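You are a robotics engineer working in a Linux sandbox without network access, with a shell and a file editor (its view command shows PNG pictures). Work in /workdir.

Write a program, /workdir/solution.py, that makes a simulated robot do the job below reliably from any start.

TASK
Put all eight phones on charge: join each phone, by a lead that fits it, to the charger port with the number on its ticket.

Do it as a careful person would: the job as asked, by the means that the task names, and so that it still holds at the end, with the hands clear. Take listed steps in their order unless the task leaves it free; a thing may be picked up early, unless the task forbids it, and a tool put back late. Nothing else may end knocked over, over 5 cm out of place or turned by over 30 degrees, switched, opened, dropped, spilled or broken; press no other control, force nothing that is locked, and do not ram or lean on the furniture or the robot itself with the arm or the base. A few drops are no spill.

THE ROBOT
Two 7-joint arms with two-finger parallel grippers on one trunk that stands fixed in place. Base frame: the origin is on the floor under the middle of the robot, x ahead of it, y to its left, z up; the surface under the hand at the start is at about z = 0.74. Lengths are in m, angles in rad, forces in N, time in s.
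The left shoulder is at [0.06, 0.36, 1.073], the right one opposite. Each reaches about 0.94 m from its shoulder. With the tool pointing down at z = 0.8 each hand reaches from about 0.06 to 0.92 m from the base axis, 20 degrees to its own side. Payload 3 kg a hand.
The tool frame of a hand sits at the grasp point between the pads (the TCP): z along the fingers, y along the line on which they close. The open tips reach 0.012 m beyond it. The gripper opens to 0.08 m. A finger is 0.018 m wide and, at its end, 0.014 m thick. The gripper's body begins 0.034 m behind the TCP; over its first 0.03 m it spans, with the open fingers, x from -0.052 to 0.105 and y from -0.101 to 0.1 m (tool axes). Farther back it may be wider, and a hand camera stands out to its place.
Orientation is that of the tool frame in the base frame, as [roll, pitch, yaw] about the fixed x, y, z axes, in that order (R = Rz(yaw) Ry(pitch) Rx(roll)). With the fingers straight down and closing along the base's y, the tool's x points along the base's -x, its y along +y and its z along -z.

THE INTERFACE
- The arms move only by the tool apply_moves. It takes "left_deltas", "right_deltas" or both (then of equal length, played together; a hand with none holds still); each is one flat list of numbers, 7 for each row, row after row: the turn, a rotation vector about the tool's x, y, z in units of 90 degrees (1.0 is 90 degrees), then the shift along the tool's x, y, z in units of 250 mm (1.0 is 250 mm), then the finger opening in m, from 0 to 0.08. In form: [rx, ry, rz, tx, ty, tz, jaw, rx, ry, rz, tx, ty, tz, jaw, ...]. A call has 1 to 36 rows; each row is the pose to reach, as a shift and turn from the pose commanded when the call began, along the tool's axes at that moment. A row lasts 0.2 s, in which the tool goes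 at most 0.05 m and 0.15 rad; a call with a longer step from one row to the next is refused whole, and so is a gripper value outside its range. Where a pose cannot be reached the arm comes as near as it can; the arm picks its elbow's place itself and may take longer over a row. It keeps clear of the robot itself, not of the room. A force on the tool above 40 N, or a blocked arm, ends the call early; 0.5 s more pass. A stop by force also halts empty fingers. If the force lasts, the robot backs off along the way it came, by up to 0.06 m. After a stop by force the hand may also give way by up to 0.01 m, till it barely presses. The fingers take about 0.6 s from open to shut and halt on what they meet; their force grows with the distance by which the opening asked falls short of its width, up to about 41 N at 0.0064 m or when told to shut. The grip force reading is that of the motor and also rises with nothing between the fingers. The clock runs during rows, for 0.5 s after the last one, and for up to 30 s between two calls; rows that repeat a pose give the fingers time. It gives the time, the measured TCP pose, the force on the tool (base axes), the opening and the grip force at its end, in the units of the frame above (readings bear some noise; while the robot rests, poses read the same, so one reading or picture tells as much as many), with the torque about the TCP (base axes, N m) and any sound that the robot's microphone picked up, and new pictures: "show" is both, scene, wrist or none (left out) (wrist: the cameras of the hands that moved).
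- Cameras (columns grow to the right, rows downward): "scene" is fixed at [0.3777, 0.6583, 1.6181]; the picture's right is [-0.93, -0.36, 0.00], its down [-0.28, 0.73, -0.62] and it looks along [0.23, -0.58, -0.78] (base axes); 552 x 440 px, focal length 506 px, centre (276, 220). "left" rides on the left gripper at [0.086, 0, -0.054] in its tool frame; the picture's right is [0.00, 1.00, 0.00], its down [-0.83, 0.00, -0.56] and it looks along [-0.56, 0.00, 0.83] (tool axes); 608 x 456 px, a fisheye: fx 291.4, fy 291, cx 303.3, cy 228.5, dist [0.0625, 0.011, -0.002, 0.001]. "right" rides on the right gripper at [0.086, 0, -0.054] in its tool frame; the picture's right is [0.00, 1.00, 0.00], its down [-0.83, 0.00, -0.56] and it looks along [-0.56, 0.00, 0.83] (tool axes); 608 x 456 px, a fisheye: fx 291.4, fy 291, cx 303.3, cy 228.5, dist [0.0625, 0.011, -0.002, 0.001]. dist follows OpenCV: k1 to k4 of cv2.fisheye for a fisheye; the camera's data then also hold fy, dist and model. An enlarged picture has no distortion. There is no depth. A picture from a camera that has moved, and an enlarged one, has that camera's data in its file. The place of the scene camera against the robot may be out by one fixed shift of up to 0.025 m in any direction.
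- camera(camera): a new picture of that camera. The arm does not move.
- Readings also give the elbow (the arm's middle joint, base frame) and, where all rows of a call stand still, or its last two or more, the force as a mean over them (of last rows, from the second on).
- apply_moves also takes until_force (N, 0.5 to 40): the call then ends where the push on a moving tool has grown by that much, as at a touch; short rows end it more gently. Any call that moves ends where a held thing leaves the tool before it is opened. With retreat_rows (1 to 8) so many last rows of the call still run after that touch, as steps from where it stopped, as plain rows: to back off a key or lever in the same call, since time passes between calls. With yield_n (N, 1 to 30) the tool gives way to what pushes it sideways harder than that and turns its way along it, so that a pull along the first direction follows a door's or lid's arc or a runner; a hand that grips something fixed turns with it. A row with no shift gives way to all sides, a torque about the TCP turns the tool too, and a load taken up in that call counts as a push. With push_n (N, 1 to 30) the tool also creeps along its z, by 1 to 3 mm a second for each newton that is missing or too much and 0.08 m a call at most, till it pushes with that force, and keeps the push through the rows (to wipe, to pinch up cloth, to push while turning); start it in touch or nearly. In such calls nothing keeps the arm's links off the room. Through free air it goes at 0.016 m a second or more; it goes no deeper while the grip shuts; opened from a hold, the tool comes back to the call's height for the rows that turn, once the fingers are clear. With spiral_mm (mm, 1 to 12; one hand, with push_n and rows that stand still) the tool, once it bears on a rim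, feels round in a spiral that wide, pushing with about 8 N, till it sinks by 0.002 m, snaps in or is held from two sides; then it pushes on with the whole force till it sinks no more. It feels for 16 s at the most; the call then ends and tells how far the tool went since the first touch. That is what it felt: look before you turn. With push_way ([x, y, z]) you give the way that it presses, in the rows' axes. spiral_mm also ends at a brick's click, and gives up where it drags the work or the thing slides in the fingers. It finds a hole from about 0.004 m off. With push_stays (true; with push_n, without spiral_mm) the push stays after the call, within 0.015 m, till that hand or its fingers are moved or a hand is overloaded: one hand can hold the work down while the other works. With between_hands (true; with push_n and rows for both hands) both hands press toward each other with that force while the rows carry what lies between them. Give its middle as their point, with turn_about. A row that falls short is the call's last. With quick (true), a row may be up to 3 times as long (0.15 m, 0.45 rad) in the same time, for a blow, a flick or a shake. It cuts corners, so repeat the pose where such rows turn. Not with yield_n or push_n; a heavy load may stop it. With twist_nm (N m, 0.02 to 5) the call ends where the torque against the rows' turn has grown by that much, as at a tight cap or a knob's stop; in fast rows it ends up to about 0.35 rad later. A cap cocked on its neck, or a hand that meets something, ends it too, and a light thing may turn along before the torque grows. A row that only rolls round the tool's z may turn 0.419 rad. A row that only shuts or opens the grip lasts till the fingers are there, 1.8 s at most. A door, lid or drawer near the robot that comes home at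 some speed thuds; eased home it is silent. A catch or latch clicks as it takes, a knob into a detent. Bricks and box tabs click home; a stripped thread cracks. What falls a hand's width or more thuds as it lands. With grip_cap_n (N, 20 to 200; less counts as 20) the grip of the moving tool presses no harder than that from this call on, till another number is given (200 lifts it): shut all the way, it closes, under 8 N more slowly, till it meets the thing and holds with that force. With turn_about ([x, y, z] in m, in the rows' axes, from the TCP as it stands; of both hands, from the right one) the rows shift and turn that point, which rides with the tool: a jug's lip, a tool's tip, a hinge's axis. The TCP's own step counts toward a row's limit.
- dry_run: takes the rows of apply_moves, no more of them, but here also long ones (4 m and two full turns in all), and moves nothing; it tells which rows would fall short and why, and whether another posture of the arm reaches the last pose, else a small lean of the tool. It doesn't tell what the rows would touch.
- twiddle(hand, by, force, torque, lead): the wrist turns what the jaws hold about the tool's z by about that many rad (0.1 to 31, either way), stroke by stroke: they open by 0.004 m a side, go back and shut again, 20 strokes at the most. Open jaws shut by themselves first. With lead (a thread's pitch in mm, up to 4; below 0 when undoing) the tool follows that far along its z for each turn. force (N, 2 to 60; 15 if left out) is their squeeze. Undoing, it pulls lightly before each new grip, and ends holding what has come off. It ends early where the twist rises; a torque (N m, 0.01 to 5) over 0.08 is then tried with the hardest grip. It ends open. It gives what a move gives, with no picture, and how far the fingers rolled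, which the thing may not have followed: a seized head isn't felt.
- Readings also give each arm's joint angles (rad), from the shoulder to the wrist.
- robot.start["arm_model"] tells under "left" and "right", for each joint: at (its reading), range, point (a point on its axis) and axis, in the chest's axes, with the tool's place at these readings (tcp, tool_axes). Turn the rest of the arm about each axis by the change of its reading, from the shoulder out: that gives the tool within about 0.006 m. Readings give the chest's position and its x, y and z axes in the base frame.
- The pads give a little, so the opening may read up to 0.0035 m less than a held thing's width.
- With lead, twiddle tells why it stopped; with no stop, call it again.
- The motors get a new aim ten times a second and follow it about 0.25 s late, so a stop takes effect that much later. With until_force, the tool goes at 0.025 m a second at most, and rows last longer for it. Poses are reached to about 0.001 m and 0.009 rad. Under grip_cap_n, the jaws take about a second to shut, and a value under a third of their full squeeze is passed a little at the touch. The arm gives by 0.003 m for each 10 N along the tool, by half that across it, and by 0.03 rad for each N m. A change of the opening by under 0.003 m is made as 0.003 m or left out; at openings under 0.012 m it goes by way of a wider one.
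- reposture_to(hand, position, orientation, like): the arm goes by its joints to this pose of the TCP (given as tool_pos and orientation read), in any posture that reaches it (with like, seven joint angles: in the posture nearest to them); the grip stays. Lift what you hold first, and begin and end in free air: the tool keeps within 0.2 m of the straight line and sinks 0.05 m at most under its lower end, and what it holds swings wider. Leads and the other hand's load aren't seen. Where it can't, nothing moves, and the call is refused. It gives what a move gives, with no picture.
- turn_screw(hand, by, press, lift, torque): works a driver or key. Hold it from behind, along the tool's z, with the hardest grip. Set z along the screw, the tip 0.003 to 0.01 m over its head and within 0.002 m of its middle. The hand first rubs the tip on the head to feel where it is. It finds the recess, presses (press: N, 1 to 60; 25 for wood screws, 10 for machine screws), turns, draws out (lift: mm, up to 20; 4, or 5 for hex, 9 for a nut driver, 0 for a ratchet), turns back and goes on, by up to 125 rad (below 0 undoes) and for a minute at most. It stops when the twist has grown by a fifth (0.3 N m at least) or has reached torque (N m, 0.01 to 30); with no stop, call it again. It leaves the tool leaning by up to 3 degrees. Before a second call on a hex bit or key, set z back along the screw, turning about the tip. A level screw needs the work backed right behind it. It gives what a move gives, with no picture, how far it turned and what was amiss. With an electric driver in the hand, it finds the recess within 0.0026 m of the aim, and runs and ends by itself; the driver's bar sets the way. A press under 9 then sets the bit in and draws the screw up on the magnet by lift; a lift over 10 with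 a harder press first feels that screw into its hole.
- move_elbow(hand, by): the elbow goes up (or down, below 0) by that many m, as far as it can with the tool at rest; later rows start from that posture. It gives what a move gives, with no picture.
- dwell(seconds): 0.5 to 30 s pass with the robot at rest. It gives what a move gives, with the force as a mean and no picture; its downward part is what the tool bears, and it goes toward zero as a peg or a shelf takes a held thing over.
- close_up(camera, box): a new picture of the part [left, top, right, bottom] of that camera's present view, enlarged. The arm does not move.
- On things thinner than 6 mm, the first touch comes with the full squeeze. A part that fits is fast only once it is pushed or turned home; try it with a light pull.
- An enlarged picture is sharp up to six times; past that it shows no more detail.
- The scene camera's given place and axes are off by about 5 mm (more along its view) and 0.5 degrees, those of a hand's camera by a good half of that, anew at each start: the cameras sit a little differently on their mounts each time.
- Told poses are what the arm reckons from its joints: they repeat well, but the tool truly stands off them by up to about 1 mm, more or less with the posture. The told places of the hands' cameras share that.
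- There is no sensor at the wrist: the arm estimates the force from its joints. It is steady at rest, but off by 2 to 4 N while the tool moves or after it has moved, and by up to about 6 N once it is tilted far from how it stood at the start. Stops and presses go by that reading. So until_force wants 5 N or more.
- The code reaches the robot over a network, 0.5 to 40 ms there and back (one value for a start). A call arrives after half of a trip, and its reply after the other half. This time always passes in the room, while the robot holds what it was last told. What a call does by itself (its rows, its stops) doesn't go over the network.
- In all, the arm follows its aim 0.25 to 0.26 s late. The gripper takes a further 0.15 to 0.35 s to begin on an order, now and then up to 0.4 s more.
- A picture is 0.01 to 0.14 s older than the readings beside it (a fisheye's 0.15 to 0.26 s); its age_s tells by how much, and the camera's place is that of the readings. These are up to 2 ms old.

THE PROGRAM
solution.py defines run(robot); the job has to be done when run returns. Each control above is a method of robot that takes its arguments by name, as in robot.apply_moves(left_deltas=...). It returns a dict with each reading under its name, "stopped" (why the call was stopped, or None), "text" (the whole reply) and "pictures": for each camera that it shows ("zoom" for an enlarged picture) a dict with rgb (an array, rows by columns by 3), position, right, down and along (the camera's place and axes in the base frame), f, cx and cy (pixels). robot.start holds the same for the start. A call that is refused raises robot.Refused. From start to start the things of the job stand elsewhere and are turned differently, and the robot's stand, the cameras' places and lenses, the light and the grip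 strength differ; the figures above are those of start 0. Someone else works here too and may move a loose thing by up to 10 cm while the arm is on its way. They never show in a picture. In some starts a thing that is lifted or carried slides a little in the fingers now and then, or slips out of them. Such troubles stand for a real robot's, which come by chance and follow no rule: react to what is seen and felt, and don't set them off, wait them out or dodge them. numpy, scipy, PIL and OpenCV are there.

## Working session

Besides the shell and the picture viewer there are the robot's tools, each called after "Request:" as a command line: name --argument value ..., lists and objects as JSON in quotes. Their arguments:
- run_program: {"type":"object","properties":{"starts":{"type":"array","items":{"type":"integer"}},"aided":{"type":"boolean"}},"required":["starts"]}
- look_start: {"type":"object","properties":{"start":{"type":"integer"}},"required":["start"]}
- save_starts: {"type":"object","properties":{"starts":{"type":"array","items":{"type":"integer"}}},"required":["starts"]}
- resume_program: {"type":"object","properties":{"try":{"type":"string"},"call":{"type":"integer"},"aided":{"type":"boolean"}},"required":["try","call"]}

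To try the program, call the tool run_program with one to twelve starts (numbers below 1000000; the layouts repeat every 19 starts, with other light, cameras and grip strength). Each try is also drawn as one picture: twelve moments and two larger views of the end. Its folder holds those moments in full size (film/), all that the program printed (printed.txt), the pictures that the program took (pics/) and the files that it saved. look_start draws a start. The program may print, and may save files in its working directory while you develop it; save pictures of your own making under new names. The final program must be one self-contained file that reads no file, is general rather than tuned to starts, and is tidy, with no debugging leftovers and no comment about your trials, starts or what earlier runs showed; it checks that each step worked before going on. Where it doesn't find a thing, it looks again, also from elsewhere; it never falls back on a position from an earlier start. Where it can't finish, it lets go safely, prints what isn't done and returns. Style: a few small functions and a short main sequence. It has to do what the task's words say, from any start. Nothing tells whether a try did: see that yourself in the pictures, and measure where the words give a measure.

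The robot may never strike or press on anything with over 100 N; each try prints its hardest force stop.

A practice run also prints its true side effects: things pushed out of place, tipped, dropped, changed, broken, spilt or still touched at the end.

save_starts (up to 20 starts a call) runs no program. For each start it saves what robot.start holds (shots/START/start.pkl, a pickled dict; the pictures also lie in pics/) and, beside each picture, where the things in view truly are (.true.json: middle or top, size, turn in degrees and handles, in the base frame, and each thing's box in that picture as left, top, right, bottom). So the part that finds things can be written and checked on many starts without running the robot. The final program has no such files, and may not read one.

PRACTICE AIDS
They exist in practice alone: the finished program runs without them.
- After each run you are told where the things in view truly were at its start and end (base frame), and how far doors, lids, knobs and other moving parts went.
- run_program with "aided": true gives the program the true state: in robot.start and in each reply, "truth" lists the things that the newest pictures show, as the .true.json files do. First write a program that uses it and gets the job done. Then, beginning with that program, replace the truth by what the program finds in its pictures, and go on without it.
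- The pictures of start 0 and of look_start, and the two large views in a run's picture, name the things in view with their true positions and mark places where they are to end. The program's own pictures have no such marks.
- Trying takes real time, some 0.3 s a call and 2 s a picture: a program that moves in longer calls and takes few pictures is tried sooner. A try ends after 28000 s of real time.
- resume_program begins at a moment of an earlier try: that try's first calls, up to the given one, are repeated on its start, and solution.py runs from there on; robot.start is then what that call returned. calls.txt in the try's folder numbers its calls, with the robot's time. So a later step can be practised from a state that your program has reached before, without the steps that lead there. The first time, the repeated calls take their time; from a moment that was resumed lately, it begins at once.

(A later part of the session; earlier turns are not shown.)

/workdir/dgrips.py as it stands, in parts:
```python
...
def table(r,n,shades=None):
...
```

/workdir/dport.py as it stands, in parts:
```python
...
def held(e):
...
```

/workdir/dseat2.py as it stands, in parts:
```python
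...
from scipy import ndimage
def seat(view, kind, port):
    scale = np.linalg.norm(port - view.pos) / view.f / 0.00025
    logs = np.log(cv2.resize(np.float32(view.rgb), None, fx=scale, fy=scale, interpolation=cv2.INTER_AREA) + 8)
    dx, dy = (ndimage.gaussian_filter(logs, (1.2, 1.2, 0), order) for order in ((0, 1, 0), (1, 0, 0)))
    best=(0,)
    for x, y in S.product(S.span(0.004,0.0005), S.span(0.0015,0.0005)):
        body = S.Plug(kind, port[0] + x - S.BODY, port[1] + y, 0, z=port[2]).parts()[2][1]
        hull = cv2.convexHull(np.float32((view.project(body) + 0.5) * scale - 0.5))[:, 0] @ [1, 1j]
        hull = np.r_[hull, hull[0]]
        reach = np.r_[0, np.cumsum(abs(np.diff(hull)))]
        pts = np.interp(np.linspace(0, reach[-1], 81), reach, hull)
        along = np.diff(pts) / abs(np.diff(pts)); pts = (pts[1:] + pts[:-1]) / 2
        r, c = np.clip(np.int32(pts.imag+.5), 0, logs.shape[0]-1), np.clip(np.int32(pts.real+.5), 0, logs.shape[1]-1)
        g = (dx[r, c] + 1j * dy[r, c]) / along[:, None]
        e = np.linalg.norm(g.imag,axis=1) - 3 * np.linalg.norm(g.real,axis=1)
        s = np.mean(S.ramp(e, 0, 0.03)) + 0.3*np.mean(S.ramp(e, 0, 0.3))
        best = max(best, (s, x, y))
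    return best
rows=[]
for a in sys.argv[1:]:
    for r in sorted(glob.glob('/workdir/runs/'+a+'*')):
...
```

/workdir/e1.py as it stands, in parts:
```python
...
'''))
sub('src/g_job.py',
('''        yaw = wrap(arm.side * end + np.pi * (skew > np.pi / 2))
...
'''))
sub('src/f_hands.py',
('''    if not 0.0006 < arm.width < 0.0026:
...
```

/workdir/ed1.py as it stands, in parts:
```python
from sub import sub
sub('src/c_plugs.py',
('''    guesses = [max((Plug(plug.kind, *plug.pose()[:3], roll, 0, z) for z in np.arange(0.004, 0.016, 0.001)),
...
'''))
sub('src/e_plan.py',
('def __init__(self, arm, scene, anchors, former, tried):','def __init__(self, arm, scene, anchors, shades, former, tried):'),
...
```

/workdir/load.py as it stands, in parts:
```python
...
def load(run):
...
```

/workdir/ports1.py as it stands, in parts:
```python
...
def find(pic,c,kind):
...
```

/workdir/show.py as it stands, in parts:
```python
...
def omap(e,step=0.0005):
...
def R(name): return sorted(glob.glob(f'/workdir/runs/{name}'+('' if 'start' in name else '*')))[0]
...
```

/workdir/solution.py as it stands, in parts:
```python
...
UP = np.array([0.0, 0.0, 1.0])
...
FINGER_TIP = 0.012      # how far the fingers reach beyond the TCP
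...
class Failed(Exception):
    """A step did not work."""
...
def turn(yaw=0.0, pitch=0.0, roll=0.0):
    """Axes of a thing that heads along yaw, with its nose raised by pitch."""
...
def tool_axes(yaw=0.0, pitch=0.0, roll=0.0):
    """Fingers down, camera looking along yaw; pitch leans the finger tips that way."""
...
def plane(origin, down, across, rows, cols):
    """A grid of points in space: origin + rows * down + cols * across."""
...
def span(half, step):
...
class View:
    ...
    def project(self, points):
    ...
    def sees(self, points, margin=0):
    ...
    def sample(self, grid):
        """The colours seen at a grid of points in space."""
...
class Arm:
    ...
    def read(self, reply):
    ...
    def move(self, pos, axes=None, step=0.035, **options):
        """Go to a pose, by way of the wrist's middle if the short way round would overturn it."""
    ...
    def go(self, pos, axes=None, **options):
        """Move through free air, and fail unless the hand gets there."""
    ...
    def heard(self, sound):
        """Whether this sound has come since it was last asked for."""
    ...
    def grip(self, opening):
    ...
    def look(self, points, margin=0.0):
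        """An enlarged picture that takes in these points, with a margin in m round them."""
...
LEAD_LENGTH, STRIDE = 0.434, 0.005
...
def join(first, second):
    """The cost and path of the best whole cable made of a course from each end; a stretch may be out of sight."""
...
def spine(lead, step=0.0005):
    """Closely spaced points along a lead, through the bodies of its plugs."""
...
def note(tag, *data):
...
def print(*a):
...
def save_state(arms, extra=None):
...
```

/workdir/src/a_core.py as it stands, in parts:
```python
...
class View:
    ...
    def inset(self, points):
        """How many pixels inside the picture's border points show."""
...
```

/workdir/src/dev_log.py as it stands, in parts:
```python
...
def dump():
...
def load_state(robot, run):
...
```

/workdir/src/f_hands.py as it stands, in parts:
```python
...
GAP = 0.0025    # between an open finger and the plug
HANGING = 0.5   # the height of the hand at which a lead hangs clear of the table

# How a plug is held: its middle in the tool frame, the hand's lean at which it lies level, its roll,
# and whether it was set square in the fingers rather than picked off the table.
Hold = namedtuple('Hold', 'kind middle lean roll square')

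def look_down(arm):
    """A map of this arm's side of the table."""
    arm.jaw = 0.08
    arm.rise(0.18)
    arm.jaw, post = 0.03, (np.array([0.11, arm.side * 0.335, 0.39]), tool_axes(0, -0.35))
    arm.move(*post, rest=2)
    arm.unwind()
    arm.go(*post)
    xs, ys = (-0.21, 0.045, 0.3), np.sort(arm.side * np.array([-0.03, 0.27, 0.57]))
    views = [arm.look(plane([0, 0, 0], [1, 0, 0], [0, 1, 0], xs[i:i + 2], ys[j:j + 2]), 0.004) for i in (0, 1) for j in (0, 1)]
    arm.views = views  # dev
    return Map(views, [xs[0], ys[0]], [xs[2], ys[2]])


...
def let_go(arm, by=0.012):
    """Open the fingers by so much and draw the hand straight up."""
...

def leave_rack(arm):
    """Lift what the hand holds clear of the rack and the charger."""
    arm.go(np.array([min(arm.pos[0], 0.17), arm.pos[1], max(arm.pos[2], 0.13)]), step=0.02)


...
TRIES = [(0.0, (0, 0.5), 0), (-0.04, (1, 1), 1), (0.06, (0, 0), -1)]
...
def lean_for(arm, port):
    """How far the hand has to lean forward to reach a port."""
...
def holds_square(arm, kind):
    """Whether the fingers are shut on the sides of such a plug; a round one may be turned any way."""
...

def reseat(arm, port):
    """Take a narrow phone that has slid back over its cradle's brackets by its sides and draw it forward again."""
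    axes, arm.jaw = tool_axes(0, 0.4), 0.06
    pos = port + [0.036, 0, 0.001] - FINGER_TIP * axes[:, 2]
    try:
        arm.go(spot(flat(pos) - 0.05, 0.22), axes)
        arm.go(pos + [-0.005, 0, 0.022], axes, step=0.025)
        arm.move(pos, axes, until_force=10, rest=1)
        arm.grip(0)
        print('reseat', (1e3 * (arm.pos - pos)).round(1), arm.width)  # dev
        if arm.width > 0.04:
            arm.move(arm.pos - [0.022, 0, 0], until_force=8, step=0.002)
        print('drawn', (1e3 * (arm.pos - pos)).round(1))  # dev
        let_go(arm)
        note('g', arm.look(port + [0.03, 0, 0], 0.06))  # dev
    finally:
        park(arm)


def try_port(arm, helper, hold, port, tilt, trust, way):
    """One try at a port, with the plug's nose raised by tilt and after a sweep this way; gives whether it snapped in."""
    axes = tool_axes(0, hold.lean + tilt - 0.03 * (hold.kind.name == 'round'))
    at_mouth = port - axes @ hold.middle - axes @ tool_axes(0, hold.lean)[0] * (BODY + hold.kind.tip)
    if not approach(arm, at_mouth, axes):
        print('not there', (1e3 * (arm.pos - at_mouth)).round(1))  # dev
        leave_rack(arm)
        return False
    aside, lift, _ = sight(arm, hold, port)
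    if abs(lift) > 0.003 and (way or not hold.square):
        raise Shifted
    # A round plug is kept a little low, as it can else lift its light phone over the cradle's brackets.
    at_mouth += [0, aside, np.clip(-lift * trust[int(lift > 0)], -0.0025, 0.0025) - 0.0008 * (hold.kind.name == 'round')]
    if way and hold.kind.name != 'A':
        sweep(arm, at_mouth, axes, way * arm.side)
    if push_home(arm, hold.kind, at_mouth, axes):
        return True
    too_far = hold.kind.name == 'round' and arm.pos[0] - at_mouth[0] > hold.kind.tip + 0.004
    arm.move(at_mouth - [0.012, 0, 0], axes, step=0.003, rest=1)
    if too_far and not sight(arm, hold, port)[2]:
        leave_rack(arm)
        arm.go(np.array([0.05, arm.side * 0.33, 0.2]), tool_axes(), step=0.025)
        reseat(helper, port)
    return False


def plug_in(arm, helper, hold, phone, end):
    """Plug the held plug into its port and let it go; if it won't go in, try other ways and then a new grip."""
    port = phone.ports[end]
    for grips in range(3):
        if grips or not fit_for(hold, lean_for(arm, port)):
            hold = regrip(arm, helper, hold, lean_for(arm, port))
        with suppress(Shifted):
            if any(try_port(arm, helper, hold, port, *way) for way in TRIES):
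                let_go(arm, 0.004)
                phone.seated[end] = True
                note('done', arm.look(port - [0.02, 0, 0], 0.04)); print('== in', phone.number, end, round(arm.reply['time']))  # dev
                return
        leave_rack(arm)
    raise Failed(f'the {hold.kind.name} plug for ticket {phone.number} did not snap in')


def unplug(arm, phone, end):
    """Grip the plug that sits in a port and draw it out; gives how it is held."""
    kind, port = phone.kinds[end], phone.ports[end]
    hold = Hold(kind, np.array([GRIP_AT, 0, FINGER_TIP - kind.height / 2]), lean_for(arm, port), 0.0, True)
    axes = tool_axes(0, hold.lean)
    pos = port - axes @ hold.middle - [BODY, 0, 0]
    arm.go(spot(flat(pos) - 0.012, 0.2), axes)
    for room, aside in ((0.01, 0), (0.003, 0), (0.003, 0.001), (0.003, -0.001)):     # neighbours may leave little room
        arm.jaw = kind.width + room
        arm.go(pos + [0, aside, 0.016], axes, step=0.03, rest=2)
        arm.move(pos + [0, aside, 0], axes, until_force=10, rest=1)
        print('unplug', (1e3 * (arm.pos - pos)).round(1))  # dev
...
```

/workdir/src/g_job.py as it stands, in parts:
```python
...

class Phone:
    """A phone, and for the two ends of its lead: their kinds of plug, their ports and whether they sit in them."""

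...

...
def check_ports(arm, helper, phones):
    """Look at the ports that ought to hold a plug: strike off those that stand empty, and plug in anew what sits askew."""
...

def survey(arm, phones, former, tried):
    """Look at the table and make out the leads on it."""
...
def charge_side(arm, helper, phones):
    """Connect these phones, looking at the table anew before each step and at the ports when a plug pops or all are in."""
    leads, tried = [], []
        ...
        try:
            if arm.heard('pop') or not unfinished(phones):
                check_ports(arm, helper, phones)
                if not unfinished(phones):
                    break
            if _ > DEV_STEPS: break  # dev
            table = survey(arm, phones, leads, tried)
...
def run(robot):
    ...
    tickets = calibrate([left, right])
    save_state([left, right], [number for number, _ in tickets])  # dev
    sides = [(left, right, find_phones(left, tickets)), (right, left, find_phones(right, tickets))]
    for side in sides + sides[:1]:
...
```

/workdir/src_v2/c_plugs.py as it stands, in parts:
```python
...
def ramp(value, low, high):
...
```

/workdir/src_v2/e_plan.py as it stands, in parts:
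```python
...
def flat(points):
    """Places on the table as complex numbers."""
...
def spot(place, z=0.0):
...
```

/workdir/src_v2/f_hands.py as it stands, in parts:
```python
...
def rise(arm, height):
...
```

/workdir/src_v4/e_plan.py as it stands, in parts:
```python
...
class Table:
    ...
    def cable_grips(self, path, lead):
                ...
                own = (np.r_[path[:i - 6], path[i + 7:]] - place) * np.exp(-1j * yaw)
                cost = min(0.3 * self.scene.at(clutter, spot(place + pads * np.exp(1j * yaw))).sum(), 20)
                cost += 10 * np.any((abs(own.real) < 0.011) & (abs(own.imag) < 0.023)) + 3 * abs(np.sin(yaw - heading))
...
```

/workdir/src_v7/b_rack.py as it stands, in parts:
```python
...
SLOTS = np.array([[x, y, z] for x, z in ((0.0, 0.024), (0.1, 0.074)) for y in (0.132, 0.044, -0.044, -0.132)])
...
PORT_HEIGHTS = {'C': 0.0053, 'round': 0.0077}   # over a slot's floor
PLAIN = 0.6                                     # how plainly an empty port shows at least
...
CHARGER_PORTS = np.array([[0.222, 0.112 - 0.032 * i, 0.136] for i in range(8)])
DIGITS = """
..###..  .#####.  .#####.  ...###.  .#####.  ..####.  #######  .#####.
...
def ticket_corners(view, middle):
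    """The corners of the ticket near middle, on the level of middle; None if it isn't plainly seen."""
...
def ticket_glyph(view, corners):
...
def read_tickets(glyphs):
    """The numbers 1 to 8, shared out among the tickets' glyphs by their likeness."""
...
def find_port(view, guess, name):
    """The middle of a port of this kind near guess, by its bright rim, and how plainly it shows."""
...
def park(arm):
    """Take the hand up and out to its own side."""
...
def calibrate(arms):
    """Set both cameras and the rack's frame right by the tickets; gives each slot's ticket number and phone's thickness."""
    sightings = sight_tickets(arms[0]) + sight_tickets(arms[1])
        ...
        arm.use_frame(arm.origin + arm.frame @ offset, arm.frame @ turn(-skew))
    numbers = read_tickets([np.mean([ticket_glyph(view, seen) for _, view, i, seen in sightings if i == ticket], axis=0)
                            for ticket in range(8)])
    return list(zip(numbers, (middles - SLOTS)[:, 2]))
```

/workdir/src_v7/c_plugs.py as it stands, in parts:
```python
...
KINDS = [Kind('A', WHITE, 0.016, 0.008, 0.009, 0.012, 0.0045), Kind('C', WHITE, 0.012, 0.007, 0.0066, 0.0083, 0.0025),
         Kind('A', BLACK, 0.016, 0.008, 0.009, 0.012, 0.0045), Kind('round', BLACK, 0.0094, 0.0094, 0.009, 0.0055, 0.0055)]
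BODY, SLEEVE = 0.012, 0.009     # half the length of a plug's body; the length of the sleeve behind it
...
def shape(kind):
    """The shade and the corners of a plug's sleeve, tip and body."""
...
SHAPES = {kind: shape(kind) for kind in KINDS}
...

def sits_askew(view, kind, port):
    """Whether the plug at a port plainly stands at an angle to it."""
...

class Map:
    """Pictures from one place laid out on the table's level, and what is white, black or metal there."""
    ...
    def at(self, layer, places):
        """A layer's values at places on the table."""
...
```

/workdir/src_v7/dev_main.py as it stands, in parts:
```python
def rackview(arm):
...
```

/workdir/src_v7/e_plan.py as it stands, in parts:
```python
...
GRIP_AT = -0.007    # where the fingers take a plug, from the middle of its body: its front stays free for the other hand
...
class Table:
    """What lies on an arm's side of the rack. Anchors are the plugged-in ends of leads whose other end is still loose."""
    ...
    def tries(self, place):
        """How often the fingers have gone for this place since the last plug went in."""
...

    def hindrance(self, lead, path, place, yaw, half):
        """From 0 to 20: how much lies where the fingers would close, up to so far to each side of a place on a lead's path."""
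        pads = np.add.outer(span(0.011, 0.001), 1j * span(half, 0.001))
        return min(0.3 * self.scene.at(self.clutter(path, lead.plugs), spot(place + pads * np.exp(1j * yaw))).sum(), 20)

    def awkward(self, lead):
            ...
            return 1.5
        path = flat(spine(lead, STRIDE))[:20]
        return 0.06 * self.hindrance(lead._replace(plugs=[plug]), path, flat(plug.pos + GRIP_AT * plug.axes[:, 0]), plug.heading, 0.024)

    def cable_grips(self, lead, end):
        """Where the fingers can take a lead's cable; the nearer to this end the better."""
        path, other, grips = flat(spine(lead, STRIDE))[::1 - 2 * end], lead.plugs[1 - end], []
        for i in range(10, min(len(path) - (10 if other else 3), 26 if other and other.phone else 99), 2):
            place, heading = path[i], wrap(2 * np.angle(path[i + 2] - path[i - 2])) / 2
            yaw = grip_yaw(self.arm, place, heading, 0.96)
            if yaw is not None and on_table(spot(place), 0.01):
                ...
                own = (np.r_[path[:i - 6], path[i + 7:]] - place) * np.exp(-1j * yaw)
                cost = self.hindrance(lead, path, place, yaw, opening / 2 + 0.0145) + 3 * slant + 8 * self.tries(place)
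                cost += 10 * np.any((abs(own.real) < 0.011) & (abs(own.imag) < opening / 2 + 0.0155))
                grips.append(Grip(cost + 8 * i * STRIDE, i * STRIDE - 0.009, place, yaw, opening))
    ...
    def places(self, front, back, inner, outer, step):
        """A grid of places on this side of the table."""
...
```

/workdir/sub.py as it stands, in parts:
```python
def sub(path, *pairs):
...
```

View /workdir/view/t.png

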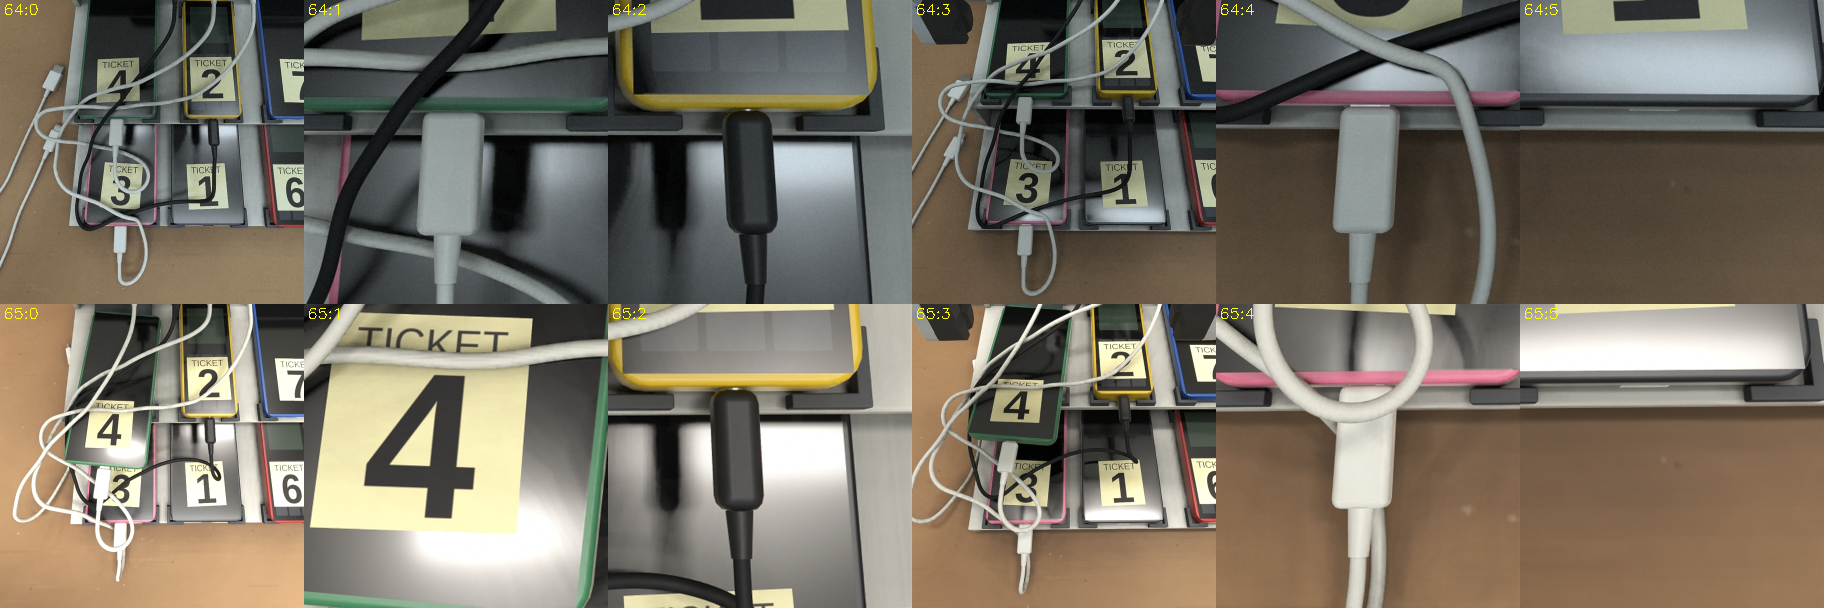

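```bash
cd /workdir && cat > src/b_ticket.py <<'EOF'


def sharpened(grey, sigma):
    """A picture without its glare and shade."""
    return grey - cv2.GaussianBlur(grey, (0, 0), sigma)


def ticket_face(view, pose):
    """How a ticket with this pose (middle, yaw, pitch, roll) looks from straight above."""
    return sharpened(view.sample(plane(pose[:3], *turn(*pose[3:]).T[:2], *[span(0.025, 0.001)] * 2))[..., 1], 8)


def likeness(views, face, pose):
    """Up to 1: how plainly pictures show a ticket with this face at this pose."""
    return np.mean([np.sum(seen * face) / (np.linalg.norm(seen) * np.linalg.norm(face) + 1)
                    for seen in (ticket_face(view, pose) for view in views)])


def find_ticket(views, face, side, others):
    """The likeness and pose of the ticket with this face, on one side of the rack and away from the others' places."""
    step, starts, units = 0.002, [], np.array([0.002, 0.002, 0.004, 0.08, 0.15, 0.15])
    faces = {yaw: cv2.resize(ndimage.rotate(face, np.degrees(yaw), reshape=False), (25, 25), interpolation=cv2.INTER_AREA)
             for yaw in np.arange(-18, 18) * np.pi / 18}
    for z in np.arange(0.01, 0.11, 0.005):
        grid = plane([0.05, 0.11 * side, z], [1, 0, 0], [0, 1, 0], *[span(0.156, step)] * 2)
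        maps, middles = [sharpened(view.sample(grid)[..., 1], 4) * view.sees(grid) for view in views], grid[12:-12, 12:-12]
        free = np.all([np.linalg.norm(middles - other, axis=-1) > 0.012 for other in others], axis=0)
        for yaw, turned in faces.items():
            score = free * sum(cv2.matchTemplate(layer, turned, cv2.TM_CCOEFF_NORMED) for layer in maps)
            starts.append((score.max(), [*middles.reshape(-1, 3)[score.argmax()], yaw, 0, 0]))
    poses = [start + units * minimize(lambda x: -likeness(views, face, start + x * units), np.zeros(6), method='Nelder-Mead',
                                      options={'initial_simplex': np.eye(7, 6) - 1 / 7, 'xatol': 0.02, 'fatol': 9}).x
             for _, start in sorted(starts)[-8:]]
    return max(((likeness(views, face, pose) * (np.linalg.norm(others - pose[:3], axis=1).min() > 0.008), pose) for pose in poses),
               key=lambda find: find[0])
EOF
cat > e3.py <<'EOF'
from sub import sub
import re
sub('src/b_rack.py',
('''DIGITS = """''','''Ticket = namedtuple('Ticket', 'number middle face')
DIGITS = """'''),
('''    """Set both cameras and the rack's frame right by the tickets; gives each slot's ticket number and phone's thickness."""''',
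 '''    """Set both cameras and the rack's frame right by the tickets; gives each slot's ticket."""'''),
('''    numbers = read_tickets([np.mean([ticket_glyph(view, seen) for _, view, i, seen in sightings if i == ticket], axis=0)
                            for ticket in range(8)])
    return list(zip(numbers, (middles - SLOTS)[:, 2]))
''','''    looks = [[(view, seen) for _, view, i, seen in sightings if i == ticket] for ticket in range(8)]
    numbers = read_tickets([np.mean([ticket_glyph(*look) for look in own], axis=0) for own in looks])
    faces = [np.median([ticket_face(view, seen.mean(0)) for view, seen in own], axis=0) for own in looks]
    return list(map(Ticket, numbers.tolist(), (middles - offset) @ turn(-skew), faces))
'''))
s=open('src/c_plugs.py').read()
a=s.index('def sits_askew'); b=s.index('class Map:')
s=s[:a]+'''def seat(view, kind, port):
    """From 0 to 1: how plainly the outline of a plug shows straight before a port; and how far it stands out."""
    scale = np.linalg.norm(port - view.pos) / view.f / 0.00025
    logs = np.log(cv2.resize(np.float32(view.rgb), None, fx=scale, fy=scale, interpolation=cv2.INTER_AREA) + 8)
    slopes = ndimage.gaussian_filter(logs, (1.2, 1.2, 0), (0, 1, 0)) + 1j * ndimage.gaussian_filter(logs, (1.2, 1.2, 0), (1, 0, 0))
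    fits = []
    for out, aside, above in product(span(0.003, 0.0005) + 0.001, span(0.0015, 0.0005), span(0.0005, 0.0005)):
        body = SHAPES[kind][2][1] + port + [-BODY - out, aside, above]
        hull = flat(cv2.convexHull(np.float32((view.project(body) + 0.5) * scale - 0.5))[:, 0])
        reach = np.r_[0, np.cumsum(abs(np.roll(hull, -1) - hull))]
        rim = np.interp(np.linspace(0, reach[-1], 81), reach, np.r_[hull, hull[0]])
        middles, along = (rim[1:] + rim[:-1] + 1 + 1j) / 2, np.diff(rim)
        slope = slopes[np.clip(np.int32(middles.imag), 0, len(logs) - 1), np.clip(np.int32(middles.real), 0, logs.shape[1] - 1)]
        slope *= (abs(along) / along)[:, None]
        edge = np.linalg.norm(slope.imag, axis=1) - 3 * np.linalg.norm(slope.real, axis=1)
        fits.append((np.mean(ramp(edge, 0, 0.03) + 0.3 * ramp(edge, 0, 0.3)), np.mean(ramp(edge, 0, 0.03)), out))
    return max(fits)[1:]


'''+s[b:]
open('src/c_plugs.py','w').write(s)

s=open('src/f_hands.py').read()
a=s.index('def reseat'); b=s.index('def try_port')
s=s[:a]+'''def release(arm):
    """Take back what the arm has given under its push, and let the plug go."""
    arm.move(arm.pos + [min(arm.force[0], 0) / STIFFNESS, 0, 0], rest=1)
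    let_go(arm, 0.004)


'''+s[b:]
a=s.index('def unplug')
s=s[:a]+'''def grip_seated(arm, phone, end):
    """Grip the plug that sits in a port; gives how it is held. If the fingers find none there, it is struck off."""
    kind, port, frame = phone.kinds[end], phone.ports[end], phone.axes if end else np.eye(3)
    hold = Hold(kind, np.array([GRIP_AT, 0, FINGER_TIP - kind.height / 2]), lean_for(arm, port), 0.0, True)
    axes = frame @ tool_axes(0, hold.lean)
    pos = port - axes @ hold.middle - BODY * frame[:, 0]
    arm.rise(0.18)
    arm.go(spot(flat(pos) - 0.012, 0.2), axes)
    for room, aside in ((0.01, 0), (0.003, 0), (0.003, 0.001), (0.003, -0.001)):     # neighbours may leave little room
        arm.jaw = kind.width + room
        arm.go(pos + [0, aside, 0.016], axes, step=0.03, rest=2)
        arm.move(pos + [0, aside, 0], axes, until_force=10, rest=1)
        print('at plug', (1e3 * (arm.pos - pos)).round(1))  # dev
        if arm.pos[2] < pos[2] + 0.002:
            break
    else:
        raise Failed('the fingers found no room beside a plug')
    hold = hold._replace(middle=hold.middle + (pos - arm.pos) @ axes * [1, 0, 1])
    arm.grip(0)
    print('at plug', arm.width); note('g', arm.look(arm.pos + arm.axes @ [-0.006, 0, 0.008], 0.04))  # dev
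    if arm.width < kind.width - 0.004:
        phone.seated[end] = False
        let_go(arm)
        raise Failed(f'the {kind.name} plug for ticket {phone.number} has come out')
    return hold


def unplug(arm, phone, end):
    """Grip the plug that sits in a port and draw it out; gives how it is held."""
    hold = grip_seated(arm, phone, end)
    if not holds_square(arm, hold.kind) or not arm.move(arm.pos - 0.02 * (phone.axes if end else np.eye(3))[:, 0], step=0.002, rest=1):
        let_go(arm, 0.004)
        raise Failed('the plug did not come out of its port')
    phone.seated[end] = False
    leave_rack(arm)
    return hold
'''
open('src/f_hands.py','w').write(s)
sub('src/f_hands.py',
('''HANGING = 0.5   # the height of the hand at which a lead hangs clear of the table
''','''HANGING = 0.5   # the height of the hand at which a lead hangs clear of the table
STIFFNESS = 2600    # of the arm in a level push, in N/m
'''),
('''def look_down(arm):
    """A map of this arm's side of the table."""
    arm.jaw = 0.08
''','''def take_post(arm):
    """Bring the camera high over this arm's side of the table."""
    arm.jaw = 0.08
'''),
('''    arm.go(*post)
    xs, ys =''','''    arm.go(*post)


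def look_down(arm):
    """A map of this arm's side of the table, seen from its post."""
    xs, ys ='''),
('''def try_port(arm, helper, hold, port, tilt, trust, way):''','''def try_port(arm, hold, port, tilt, trust, way):'''),
('''    too_far = hold.kind.name == 'round' and arm.pos[0] - at_mouth[0] > hold.kind.tip + 0.004
''','''    too_far = hold.kind.name != 'A' and arm.pos[0] - at_mouth[0] > hold.kind.tip + 0.004
'''),
('''        leave_rack(arm)
        arm.go(np.array([0.05, arm.side * 0.33, 0.2]), tool_axes(), step=0.025)
        reseat(helper, port)
''','''        raise Failed('the phone has given way')
'''),
('''            if any(try_port(arm, helper, hold, port, *way) for way in TRIES):
                let_go(arm, 0.004)
''','''            if any(try_port(arm, hold, port, *way) for way in TRIES):
                release(arm)
'''))

s=open('src/g_job.py').read()
a=s.index('class Phone'); b=s.index('def survey')
open('src/g_check.py','w').write('''

# ---------------------------------------------------------------- the phones, and keeping them in order

FLUSH = 0.0011      # how far a plug that is home may seem to stand out
SHOWS = {'A': 0.5, 'C': 0.38, 'round': 0.35}    # how plainly the outline of a plug in its port shows at least
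ON_BRACKETS = np.array([0, 0, 0.004, 0, -0.03, 0])      # how a phone's pose differs while its front lies on the brackets


class Phone:
    """A phone, and for the two ends of its lead: their kinds of plug, their ports and whether they sit in them."""

    def __init__(self, ticket, socket, port):
        self.number, self.face, self.kinds = ticket.number, ticket.face, KINDS[:2] if socket == 'C' else KINDS[2:]
        self.home, self.to_port = np.r_[ticket.middle, 0, 0, 0], port - ticket.middle
        self.seated, self.presses, self.fetches = [False, False], [0, 0], 0
        self.lies(self.home, astray=False)

    def lies(self, pose, astray):
        """Note the pose of the phone's ticket, and whether that is out of its cradle."""
        self.pose, self.axes, self.astray = pose, turn(*pose[3:]), astray
        self.ports = (CHARGER_PORTS[self.number - 1], pose[:3] + self.axes @ self.to_port)


def unfinished(phones):
    return [phone for phone in phones if not all(phone.seated)]


def find_phone(arm, slot, ticket):
    """Look at a phone's end, from further views if need be, for the kind and place of the port halfway up it."""
    for offset in ([-0.05, 0, 0.06], [-0.07, 0.02, 0.06], [-0.04, -0.02, 0.09]):
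        arm.go(slot + offset, tool_axes(), rest=2)
        view = arm.look(slot + 0.006 * UP, 0.03)
        finds = {name: find_port(view, slot + height * UP, name) for name, height in PORT_HEIGHTS.items()}
        name = max(finds, key=lambda name: finds[name][1] - 80 * abs(2 * PORT_HEIGHTS[name] - (ticket.middle - slot)[2]))
        note('phone', view, slot); print('phone', ticket.number, name, finds[name][0], [round(float(f[1]), 2) for f in finds.values()], ticket.middle - slot)  # dev
        if finds[name][1] > PLAIN:
            return Phone(ticket, name, finds[name][0])
    return Phone(ticket, name, slot + PORT_HEIGHTS[name] * UP)


def find_phones(arm, tickets):
    """The phones on this arm's side: the upper row first, as finished leads come to lie over it."""
    slots = [4, 5, 0, 1] if arm.side > 0 else [7, 6, 3, 2]
    arm.go(SLOTS[slots[0]] + [-0.05, 0, 0.15], tool_axes())
    phones = [find_phone(arm, SLOTS[slot], tickets[slot]) for slot in slots]
    park(arm)
    return phones


def all_in_place(arm, phones):
    """Whether a glance from the post shows each ticket where it was last."""
    view = arm.look([phone.pose[:3] for phone in phones], 0.03)
    note('glance', view); print('glance', np.round([likeness([view], phone.face, phone.pose) for phone in phones], 2))  # dev
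    return all(likeness([view], phone.face, phone.pose) > 0.35 for phone in phones)


def over_rack(arm, x, z, pitch):
    arm.jaw = 0.08
    arm.rise(0.18)
    arm.move(np.array([x, arm.side * 0.088, z]), tool_axes(0, pitch), rest=2)


def find_strays(arm, phones):
    """Look at the rack from two places, and note where phones have got to that no longer lie where they were."""
    views = []
    for post in ((0.15, 0.26, -0.3), (0.04, 0.25, -0.1)):
        over_rack(arm, *post)
        views.append(arm.look([[x, arm.side * y, z] for x, z in ((-0.1, 0), (0.2, 0.09)) for y in (-0.03, 0.24)]))
    note('top', *views, [(p.face, p.pose) for p in phones])  # dev
    for _ in phones:    # the plainest first, as one phone may hide another
        finds = [(*find_ticket(views, phone.face, arm.side, np.array([other.pose[:3] for other in phones if other is not phone])), phone)
                 for phone in phones if likeness(views, phone.face, phone.pose) < 0.55]
        print('tickets', np.round([likeness(views, p.face, p.pose) for p in phones], 2), [(p.number, round(float(s), 2), (q - p.home).round(3)) for s, q, p in finds])  # dev
        finds = [find for find in finds if find[0] > 0.45 and abs(flat(find[1] - find[2].pose)) > 0.003]
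        if finds:
            _, pose, phone = max(finds, key=lambda find: find[0])
            phone.lies(pose, astray=True)
        if len(finds) < 2:
            break
    return [phone for phone in phones if likeness(views, phone.face, phone.pose) > 0.2]


def can_slide_back(phone):
    """Whether a stray phone still lies on its shelf with its far end, roughly straight and within the hand's reach."""
    far_end = phone.pose[:3] + 0.1 * phone.axes[:, 0]
    return phone.fetches < 3 and abs(phone.pose[3]) < 0.7 and far_end[2] > phone.home[2] - 0.012 and phone.pose[0] < phone.home[0] + 0.04


def grip_phone(arm, phone):
    """Take a phone by its sides, close behind its port."""
    axes, behind = phone.axes @ tool_axes(0, 0.4), np.clip(0.04 + phone.home[0] - phone.pose[0], 0.014, 0.04)
    pos = phone.ports[1] + phone.axes @ [behind, 0, 0.001] - FINGER_TIP * axes[:, 2]
    arm.jaw = 0.08 if phone.kinds[1].name == 'C' else 0.062
    arm.go(spot(flat(pos) - 0.05, 0.22), axes)
    arm.go(pos + [-0.005, 0, 0.022], axes, step=0.025)
    arm.move(pos, axes, until_force=10, rest=1)
    print('at phone', (1e3 * (arm.pos - pos)).round(1))  # dev
    if arm.pos[2] < pos[2] + 0.004:
        arm.grip(0)
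    print('at phone', arm.width); note('g', arm.look(arm.pos + arm.axes @ [-0.006, 0, 0.008], 0.06))  # dev
    if arm.jaw or arm.width < 0.04:
        raise Failed(f'the fingers did not get hold of phone {phone.number}')


def press(arm, goal):
    """Push the held plug firmly, no farther than the arm gives beyond goal."""
    for force in (9, 24):
        arm.move(np.array([goal + 0.011, *arm.pos[1:]]), until_force=force, step=0.001)
        print('press', force, arm.reply['stopped'] is not None, round(1e3 * (arm.pos[0] - goal), 1))  # dev


def put_back(arm, phone):
    """Slide a stray phone into its cradle as far as it goes: by its plug if that lies before the cradle, else by its sides."""
    phone.fetches += 1
    shift = phone.pose - phone.home
    by_plug = phone.seated[1] and shift[0] < 0
    print('PUT BACK', phone.number, shift, by_plug)  # dev
    if by_plug:
        grip_seated(arm, phone, 1)
    else:
        grip_phone(arm, phone)
    axes, home = phone.axes.T @ arm.axes, phone.home[:3] + (arm.pos - phone.pose[:3]) @ phone.axes
    if shift[0] > 0 and abs(shift[1]) < 0.002 and abs(shift[3]) < 0.04:     # still between its front brackets
        arm.move(np.array([home[0] - 0.004, *arm.pos[1:]]), until_force=8, step=0.002)
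    else:
        before = home + [min(shift[0], -0.02), 0, 0.005]
        for pos in (spot(flat(arm.pos), max(arm.pos[2], before[2])), before):
            arm.move(pos, axes if pos is before else None, until_force=10, step=0.003)
            print('lined', arm.reply['stopped'] is not None, (1e3 * (arm.pos - home)).round(1))  # dev
        arm.move(home + [0.002, 0, 0.0045], turn(0, -0.03 * (not by_plug)) @ axes, until_force=8, step=0.002)
    short = min(arm.pos[0] - home[0], 0)
    print('slid', arm.reply['stopped'] is not None, (1e3 * (arm.pos - home)).round(1)); note('g', arm.look(arm.pos + arm.axes @ [-0.006, 0, 0.008], 0.06))  # dev
    if by_plug and short > -0.02:
        press(arm, arm.pos[0] + 0.002)
    release(arm, 0.004 if by_plug else 0.012)
    phone.lies(phone.home + (short < -0.003) * (ON_BRACKETS + [short, 0, 0, 0, 0, 0]), astray=short < -0.02)


def stands_out(view, phone):
    """How plainly a phone's plug shows from above, and how far it stands out, measured from the ticket."""
    shifts = [np.array([x, y, 0, 0, 0, 0]) for x, y in product(span(0.003, 0.00025), span(0.002, 0.001))]
    shift = max(shifts, key=lambda shift: likeness([view], phone.face, phone.pose + shift))
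    return seat(view, phone.kinds[1], phone.ports[1] + shift[:3])


def loose_plugs(arm, phones):
    """The plugs that ought to be home but don't show so, from the front or from above; each as (phone, end)."""
    plugs = [(phone, end) for phone in phones for end in (0, 1) if phone.seated[end] and not (end and phone.astray)]
    over_rack(arm, -0.02, 0.2, 0.2)
    views = {(phone, end): arm.look(phone.ports[end] - [BODY, 0, 0], 0.032) for phone, end in plugs}
    for (phone, end), view in views.items(): note('check', view, phone.ports[end], phone.kinds[end].name, True)  # dev
    shows = {(phone, end): seat(view, phone.kinds[end], phone.ports[end])[0] for (phone, end), view in views.items()}
    front = dict(shows); gaps = {}  # dev
    for upper, post in ((False, (0.06, 0.22, -0.15)), (True, (0.15, 0.24, -0.3))):
        over_rack(arm, *post)
        for phone in (phone for phone, end in plugs if end and upper == (phone.home[2] > 0.06)):
            view = arm.look(phone.ports[1] + [0.016, 0, 0], 0.05)
            plain, out = stands_out(view, phone)
            note('gap', view, phone.ports[1], plain, out); gaps[phone, 1] = '/%.2f/%.1f' % (plain, out * 1e3)  # dev
            shows[phone, 1] = 0 if plain > SHOWS[phone.kinds[1].name] and out > FLUSH else max(shows[phone, 1], plain)
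    print('seats', ' '.join('%d%s:%.2f%s' % (p.number, 'Ap'[e], front[p, e], gaps.get((p, e), '')) for p, e in plugs))  # dev
    return [(phone, end) for phone, end in plugs if shows[phone, end] < SHOWS[phone.kinds[end].name]]


def mend_one(arm, phones):
    """Put one stray phone back or press one loose plug home; gives whether there was any to do."""
    seen = find_strays(arm, phones)
    for phone in phones:
        if phone.astray and can_slide_back(phone):
            put_back(arm, phone)
            return True
    for phone, end in loose_plugs(arm, phones):
        if phone.presses[end] < 2 and (phone in seen or not end):
            phone.presses[end] += 1
            print('PRESS', phone.number, end)  # dev
            grip_seated(arm, phone, end)
            press(arm, arm.pos[0] + 0.002)
            release(arm, 0.004)
            return True
    return False


def mend(arm, phones):
    """Look at the phones and their plugs, and put right what is amiss, till nothing is left that can be."""
    for _ in range(10):
        try:
            if not mend_one(arm, phones):
                return
        except Failed as failure:
            print(f'{failure}; looking again')
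            let_go(arm, 0.004)
''')
s=s[:a]+s[b:]
open('src/g_job.py','w').write(s)
sub('src/f_hands.py',('''def release(arm):
    """Take back what the arm has given under its push, and let the plug go."""''','''def release(arm, by):
    """Take back what the arm has given under a push, and open the fingers by so much."""'''),
('''    arm.move(arm.pos + [min(arm.force[0], 0) / STIFFNESS, 0, 0], rest=1)
    let_go(arm, 0.004)''','''    arm.move(arm.pos + [min(arm.force[0], 0) / STIFFNESS, 0, 0], rest=1)
    let_go(arm, by)'''),('                release(arm)\n','                release(arm, 0.004)\n'))
sub('src/g_job.py',
('''    """Connect these phones, looking at the table anew before each step and at the ports when a plug pops or all are in."""''',
 '''    """Connect these phones, looking at the table before each step, and at the rack if it seems amiss or all are in."""'''),
('''            if arm.heard('pop') or not unfinished(phones):
                check_ports(arm, helper, phones)
                if not unfinished(phones):
                    break
''','''            take_post(arm)
            if arm.heard('pop') or not unfinished(phones) or not all_in_place(arm, phones):
                mend(arm, phones)
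                if not unfinished(phones):
                    break
                take_post(arm)
'''),
('''    save_state([left, right], [number for number, _ in tickets])  # dev
''','''    save_state([left, right], [tuple(t) for t in tickets])  # dev
'''))
sub('src/e_plan.py',
('''        path, other, grips = flat(spine(lead, STRIDE))[::1 - 2 * end], lead.plugs[1 - end], []
''','''        path, other, grips = flat(spine(lead, STRIDE))[::1 - 2 * end], lead.plugs[1 - end], []
        clutter = self.clutter(path, lead.plugs)
        finished = np.min([self.clutter(flat(spine(loose, STRIDE)), loose.plugs) for loose in self.leads], axis=0)
'''),
('''                cost = self.hindrance(lead, path, place, yaw, opening / 2 + 0.0145) + 3 * slant + 8 * self.tries(place)
''','''                cost = self.hindrance(clutter, place, yaw, opening / 2 + 0.0145) + 3 * slant + 8 * self.tries(place)
                cost += 90 * (self.hindrance(finished, place, yaw, opening / 2 + 0.004) > 4)
'''),
('''    def hindrance(self, lead, path, place, yaw, half):
        """From 0 to 20: how much lies where the fingers would close, up to so far to each side of a place on a lead's path."""''',
'''    def hindrance(self, clutter, place, yaw, half):
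        """From 0 to 20: how much clutter lies where the fingers would close, up to so far to each side of a place."""'''),
('''self.scene.at(self.clutter(path, lead.plugs), spot(place + pads''','''self.scene.at(clutter, spot(place + pads'''),
('''        path = flat(spine(lead, STRIDE))[:20]
        return 0.06 * self.hindrance(lead._replace(plugs=[plug]), path, flat(''','''        clutter = self.clutter(flat(spine(lead, STRIDE))[:20], [plug])
        return 0.06 * self.hindrance(clutter, flat('''))
EOF
python e3.py && sed -i 's/return sharpened(view.sample(plane(pose\[:3\], \*turn(\*pose\[3:\]).T\[:2\]/return sharpened(view.sample(plane(pose[:3], *turn(*pose[3:]).T[:2]/' src/b_ticket.py && sh mk.sh && python -c "import ast;ast.parse(open('solution.py').read())" && python -m pyflakes solution.py 2>&1 | head; cat dgrips.py; cat mk.sh; ls src/[a-h]_*
```

```text
python3.13: No module named pyflakes
from show import *
import types,json
def fake(side,r):
    st,_=pickle.load(open(r+'/state.pkl','rb')); o,f=st[0][:2]
    a=types.SimpleNamespace(side=side); a.shoulder=S.flat(([0.06,side*0.36,0]-o)@f); return a
class Ph:
    def __init__(s,n): s.number=n; s.ports=(S.CHARGER_PORTS[n-1],S.SLOTS[[3,1,6,8,4,2,7,5].index(n)])
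def table(r,n,shades=None):
    e=load(r)[n]; anchors=e[5]
    for a in anchors: a.phone=Ph(a.phone)
    return S.Table(fake(e[1],r),omap(e),anchors,shades or [0,0,0,1],[],[])
if __name__=='__main__':
  for a in sys.argv[1:]:
    r,ix=a.split(':'); r=R(r)
    for n in map(int,ix.split(',')):
        t=table(r,n)
        for l in t.leads:
            g=t.cable_grips(l,int(l.plugs[0] is None)); p=t.plan_pull(l,0) if l.plugs[0] and not l.plugs[0].phone else None
            c=l.plugs[1]
            print(a[:11],n,''.join('-' if not p else p.kind.name[0]+'*'*bool(p.phone) for p in l.plugs),len(g),np.round(min(g),2) if g else None,'pull',p and (round(p.cost,1),np.round(p.grip,2),np.round(p.goal,2)),'C yaw',c and S.grip_yaw(t.arm,S.flat(c.pos),c.heading))
cd /workdir; cat src/[a-h]_*.py src/dev_log.py src/dev_main.py $1 > solution.py; python -c "import solution"
src/a_core.py
src/b_rack.py
src/b_ticket.py
src/c_plugs.py
src/d_leads.py
src/e_plan.py
src/f_hands.py
src/g_check.py
src/g_job.py
```

```bash
cd /workdir && cat > mkphones.py <<'EOF'
from show import *
import re
for a in sys.argv[1:]:
    r=R(a); L=load(r); lines=[l for l in open(r+'/out.txt') if l.startswith('phone')]
    out={}
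    for side,slots in ((1,[4,5,0,1]),(-1,[7,6,3,2])):
        ov=[e for e in L if e[0]=='over' and e[1]==side]
        if not ov: continue
        out[side]=[]
        for s in slots:
            n=[3,1,6,8,4,2,7,5][s]; l=[l for l in lines if l.split()[1]==str(n)][-1]
            port=np.array(re.search(r'\[([^\]]*)\]',l)[1].split(),float); th=float(l.split()[-1])
            home=S.SLOTS[s]+[0.0365,0,th]
            ph=[e for e in L if e[0]=='phone']
            v=max(ov[0][2],key=lambda v:v.inset(home)); c=S.ticket_corners(v,home)
            if c is not None: print(n,((c.mean(0)-home)*1e3).round(1),end=' '); home=c.mean(0)
            out[side].append(((n,home,S.ticket_face(v,home)),l.split()[2],port))
    pickle.dump(out,open(r+'/phones.pkl','wb')); print()
EOF
python mkphones.py 053_start43 044_start35 053_start41 053_start51 044_start37
cat > dfin.py <<'EOF'
from dgrips import *
for a in sys.argv[1:]:
  for r in sorted(glob.glob('/workdir/runs/'+a+'*')):
    L=load(r); res=[]
    for n,e in enumerate(L):
        if e[0]=='drag' and L[n-1][0]=='over':
            o=L[n-1]; t=S.Table.__new__(S.Table); t.scene=omap(o); t.leads=o[4]
            fin=np.min([t.clutter(S.flat(S.spine(l,S.STRIDE)),l.plugs) for l in t.leads],axis=0)
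            res.append('%d:%.1f'%(n,t.hindrance(fin,e[1],e[2],0.0115)))
    print(r[-11:],' '.join(res))
EOF
python dfin.py 053 044
cat > src/x_exp36.py <<'EOF'

def run(robot):
    arms, _ = load_state(robot, RUN_); arm = arms[SIDE_ < 0]
    phones = [Phone(Ticket(*t), s, p) for t, s, p in pickle.load(open('/workdir/runs/%s/phones.pkl' % RUN_, 'rb'))[SIDE_]]
    for ph in phones:
        for e in range(DONE_.get(ph.number, 0)): ph.seated[e] = True
    try:
        take_post(arm); print(all_in_place(arm, phones))
        mend(arm, phones); print([(p.number, p.seated, p.astray) for p in phones])
        rackview(arm)
    finally: dump()
RUN_, SIDE_, DONE_ = '053_start43', 1, {4: 2, 2: 2, 3: 2, 1: 1}
EOF
sh mk.sh src/x_exp36.py
```

```text
5 [-0.4 -0.5  0. ] 7 [-0.5 -0.8  0. ] 8 [-0.5 -0.6  0. ] 6 [-0.5 -0.9  0. ] 
4 [-0.6 -0.5  0. ] 2 [-0.6 -0.8  0. ] 3 [-1.  -0.5  0. ] 1 [-1.  -0.9  0. ] 5 [-0.9 -0.2  0. ] 7 [-0.8 -0.   0. ] 8 [-1.2  0.   0. ] 6 [-1.2  0.2  0. ] 
4 [-0.7  0.6  0. ] 3 [-0.6  0.8  0. ] 1 [-0.7  0.9  0. ] 5 [-0.1  0.2  0. ] 7 [-0.2  0.2  0. ] 8 [-0.3  0.5  0. ] 6 [-0.3  0.3  0. ] 
4 [-1.1  0.3  0. ] 2 [-1.1 -0.1  0. ] 3 [-1.3  0.2  0. ] 1 [-1.3 -0.   0. ] 5 [-0.1 -0.4  0. ] 7 [ 0.1 -0.7  0. ] 8 [-0.3  0.   0. ] 
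4 [-0.2 -0.2  0. ] 2 [-0.3 -0.   0. ] 3 [-0.4 -0.2  0. ] 1 [-0.4 -0.1  0. ] 5 [-1.  -0.5  0. ] 7 [-1.1 -0.6  0. ] 8 [-1.1 -0.5  0. ] 6 [-1.1 -0.6  0. ] 
053_start41 36:0.0 63:0.0 71:0.0
053_start42 18:0.0 20:0.0 30:0.0 46:7.6 48:0.0
053_start43 18:0.0 29:0.0 31:0.0 94:0.0 105:8.7
053_start44 40:0.0 81:0.0 83:0.0 92:0.0 98:0.0
053_start51 9:0.0 16:0.0 28:0.0 85:0.0 92:0.0 94:0.0 132:0.0
053_start58 23:0.0 25:0.0 31:0.0 72:0.0 85:0.0
044_start35 47:0.0 108:0.0 110:0.0
044_start36 36:0.0 76:0.0
044_start37 14:0.0 27:0.0 48:0.0 101:0.0 114:0.0
044_start38 14:0.0 25:0.0 35:0.0 37:0.0 39:0.0 49:0.0 93:0.0 157:0.0 176:0.0 228:0.0
044_start39 32:0.0 119:0.0 171:0.0 183:0.0
044_start40 60:0.0 82:0.0 95:0.0
```

Request:
resume_program --try "053_start43" --call 330

```text
start 43: the program ran to its end; ended at 525 s after 41 calls; force stops 0; side effects: none; picture: runs/066_start43/film.png
truly, at the start (base frame, m): short white lead middle [0.539, 0.265, 0.743]; white usb a plug middle [0.672, 0.254, 0.744], turned -69.0 degrees; white usb c plug middle [0.622, 0.2, 0.743], turned -69.0 degrees; short white lead middle [0.513, -0.237, 0.752]; white usb a plug middle [0.666, -0.276, 0.744], turned -110.0 degrees; white usb c plug middle [0.593, -0.283, 0.743], turned -110.0 degrees; short black lead middle [0.531, 0.423, 0.742]; black usb a plug middle [0.69, 0.42, 0.744], turned -96.0 degrees; black round plug middle [0.623, 0.395, 0.745], turned -96.0 degrees; short white lead middle [0.475, -0.328, 0.742]; white usb a plug middle [0.635, -0.329, 0.744], turned -95.0 degrees; white usb c plug middle [0.566, -0.355, 0.743], turned -95.0 degrees; short white lead middle [0.373, 0.389, 0.742]; white usb a plug middle [0.526, 0.344, 0.744], turned -112.0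 degrees; white usb c plug middle [0.453, 0.338, 0.743], turned -112.0 degrees; short black lead middle [0.349, -0.202, 0.741]
truly, at the end (base frame, m): short white lead middle [0.493, 0.119, 0.812]; white usb a plug middle [0.635, 0.023, 0.876], turned -90.0 degrees; white usb c plug middle [0.412, 0.107, 0.769], turned -90.0 degrees; short white lead middle [0.513, -0.237, 0.752]; white usb a plug middle [0.666, -0.276, 0.744], turned -110.0 degrees; white usb c plug middle [0.593, -0.283, 0.743], turned -110.0 degrees; short black lead middle [0.509, 0.095, 0.817]; black usb a plug middle [0.635, 0.054, 0.876], turned -88.0 degrees; black round plug middle [0.513, 0.019, 0.822], turned -90.0 degrees; short white lead middle [0.475, -0.328, 0.742]; white usb a plug middle [0.635, -0.329, 0.744], turned -95.0 degrees; white usb c plug middle [0.566, -0.355, 0.743], turned -95.0 degrees; short white lead middle [0.522, 0.088, 0.829]; white usb a plug middle [0.635, -0.01, 0.876], turned -88.0 degrees; white usb c plug middle [0.498, 0.108, 0.823], turned -90.0 degrees; short black lead middle [0.349, -0.202, 0.741]
```

```bash
cd /workdir; cat runs/066*/out.txt | cut -c1-220; tail -5 runs/066*/printed.txt
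```

```text
glance [-0.1   0.91  0.63  0.96]
False
tickets [0.   0.77 0.55 0.83] [(4, 0.86, array([-0.041,  0.004,  0.004, -0.093, -0.042, -0.01 ])), (3, 0.62, array([ 0.001,  0.   ,  0.   , -0.006,  0.001,  0.051]))]
PUT BACK 4 [-0.0413  0.0041  0.0043 -0.0926 -0.0418 -0.0099] True
at plug [-0.1  0.1  0. ]
at plug 0.0109
lined False [-40.8   9.2   6.6]
lined False [-41.   -0.3   5.4]
slid True [-12.6   0.5   4.3]
press 9 True -2.1
press 24 True -0.7
tickets [0.65 0.71 0.6  0.79] []
seats 4A:0.84 4p:0.81/0.65/0.0 2A:0.75 2p:0.54/0.73/0.5 3A:0.89 3p:0.85/0.90/1.0 1A:0.86
[(4, [True, True], np.False_), (2, [True, True], False), (3, [True, True], False), (1, [True, False], False)]
```

```bash
cd /workdir
python lg.py 053_start41 | cut -c1-150 | head -8; sed -i "s/^RUN_, SIDE_, DONE_ = .*/RUN_, SIDE_, DONE_ = '053_start41', 1, {4: 2, 2: 2, 3: 2}/" src/x_exp36.py; sh mk.sh src/x_exp36.py
```

```text
##### 053_start41

#8 t78 AC,AC,AC,Ar GRIP(0.09,0.36,-0.22) A w15.1 h0.13+0.39 #11 L-0.8 y-1.6 s2.8 IN40
#13 t126 AC,AC,A*C,Ar GRIP(0.09,0.32,2.22) C sk-0.3 r0.15 p-0.17 dn1.4 w11.1 #15 L0.6 y-1.1 s3.3 IN41
#17 t173 AC,AC,Ar GRIP(0.20,0.44,-0.36) A s0.51 w15.1 h0.12+0.4 #20 L0.0 y-1.6 s2.8 IN20
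#22 t218 AC,AC,A*r GRIP(0.08,0.40,1.98) r sk-0.1 r-0.12 s0.44 w8.6 #24 L-2.6 y-1.4 s4.7 IN21
#26 t259 AC,AC GRIP(0.13,0.30,-0.44) A w15.1 h0.12+0.4 #29 L-0.8 y-1.4 s1.8 NO24:4.8 IN30
#31 t306 AC,A*C GRIP(0.09,0.40,1.49) C w11.1 #33 L-0.6 y-1.1 s4.4 IN31
```

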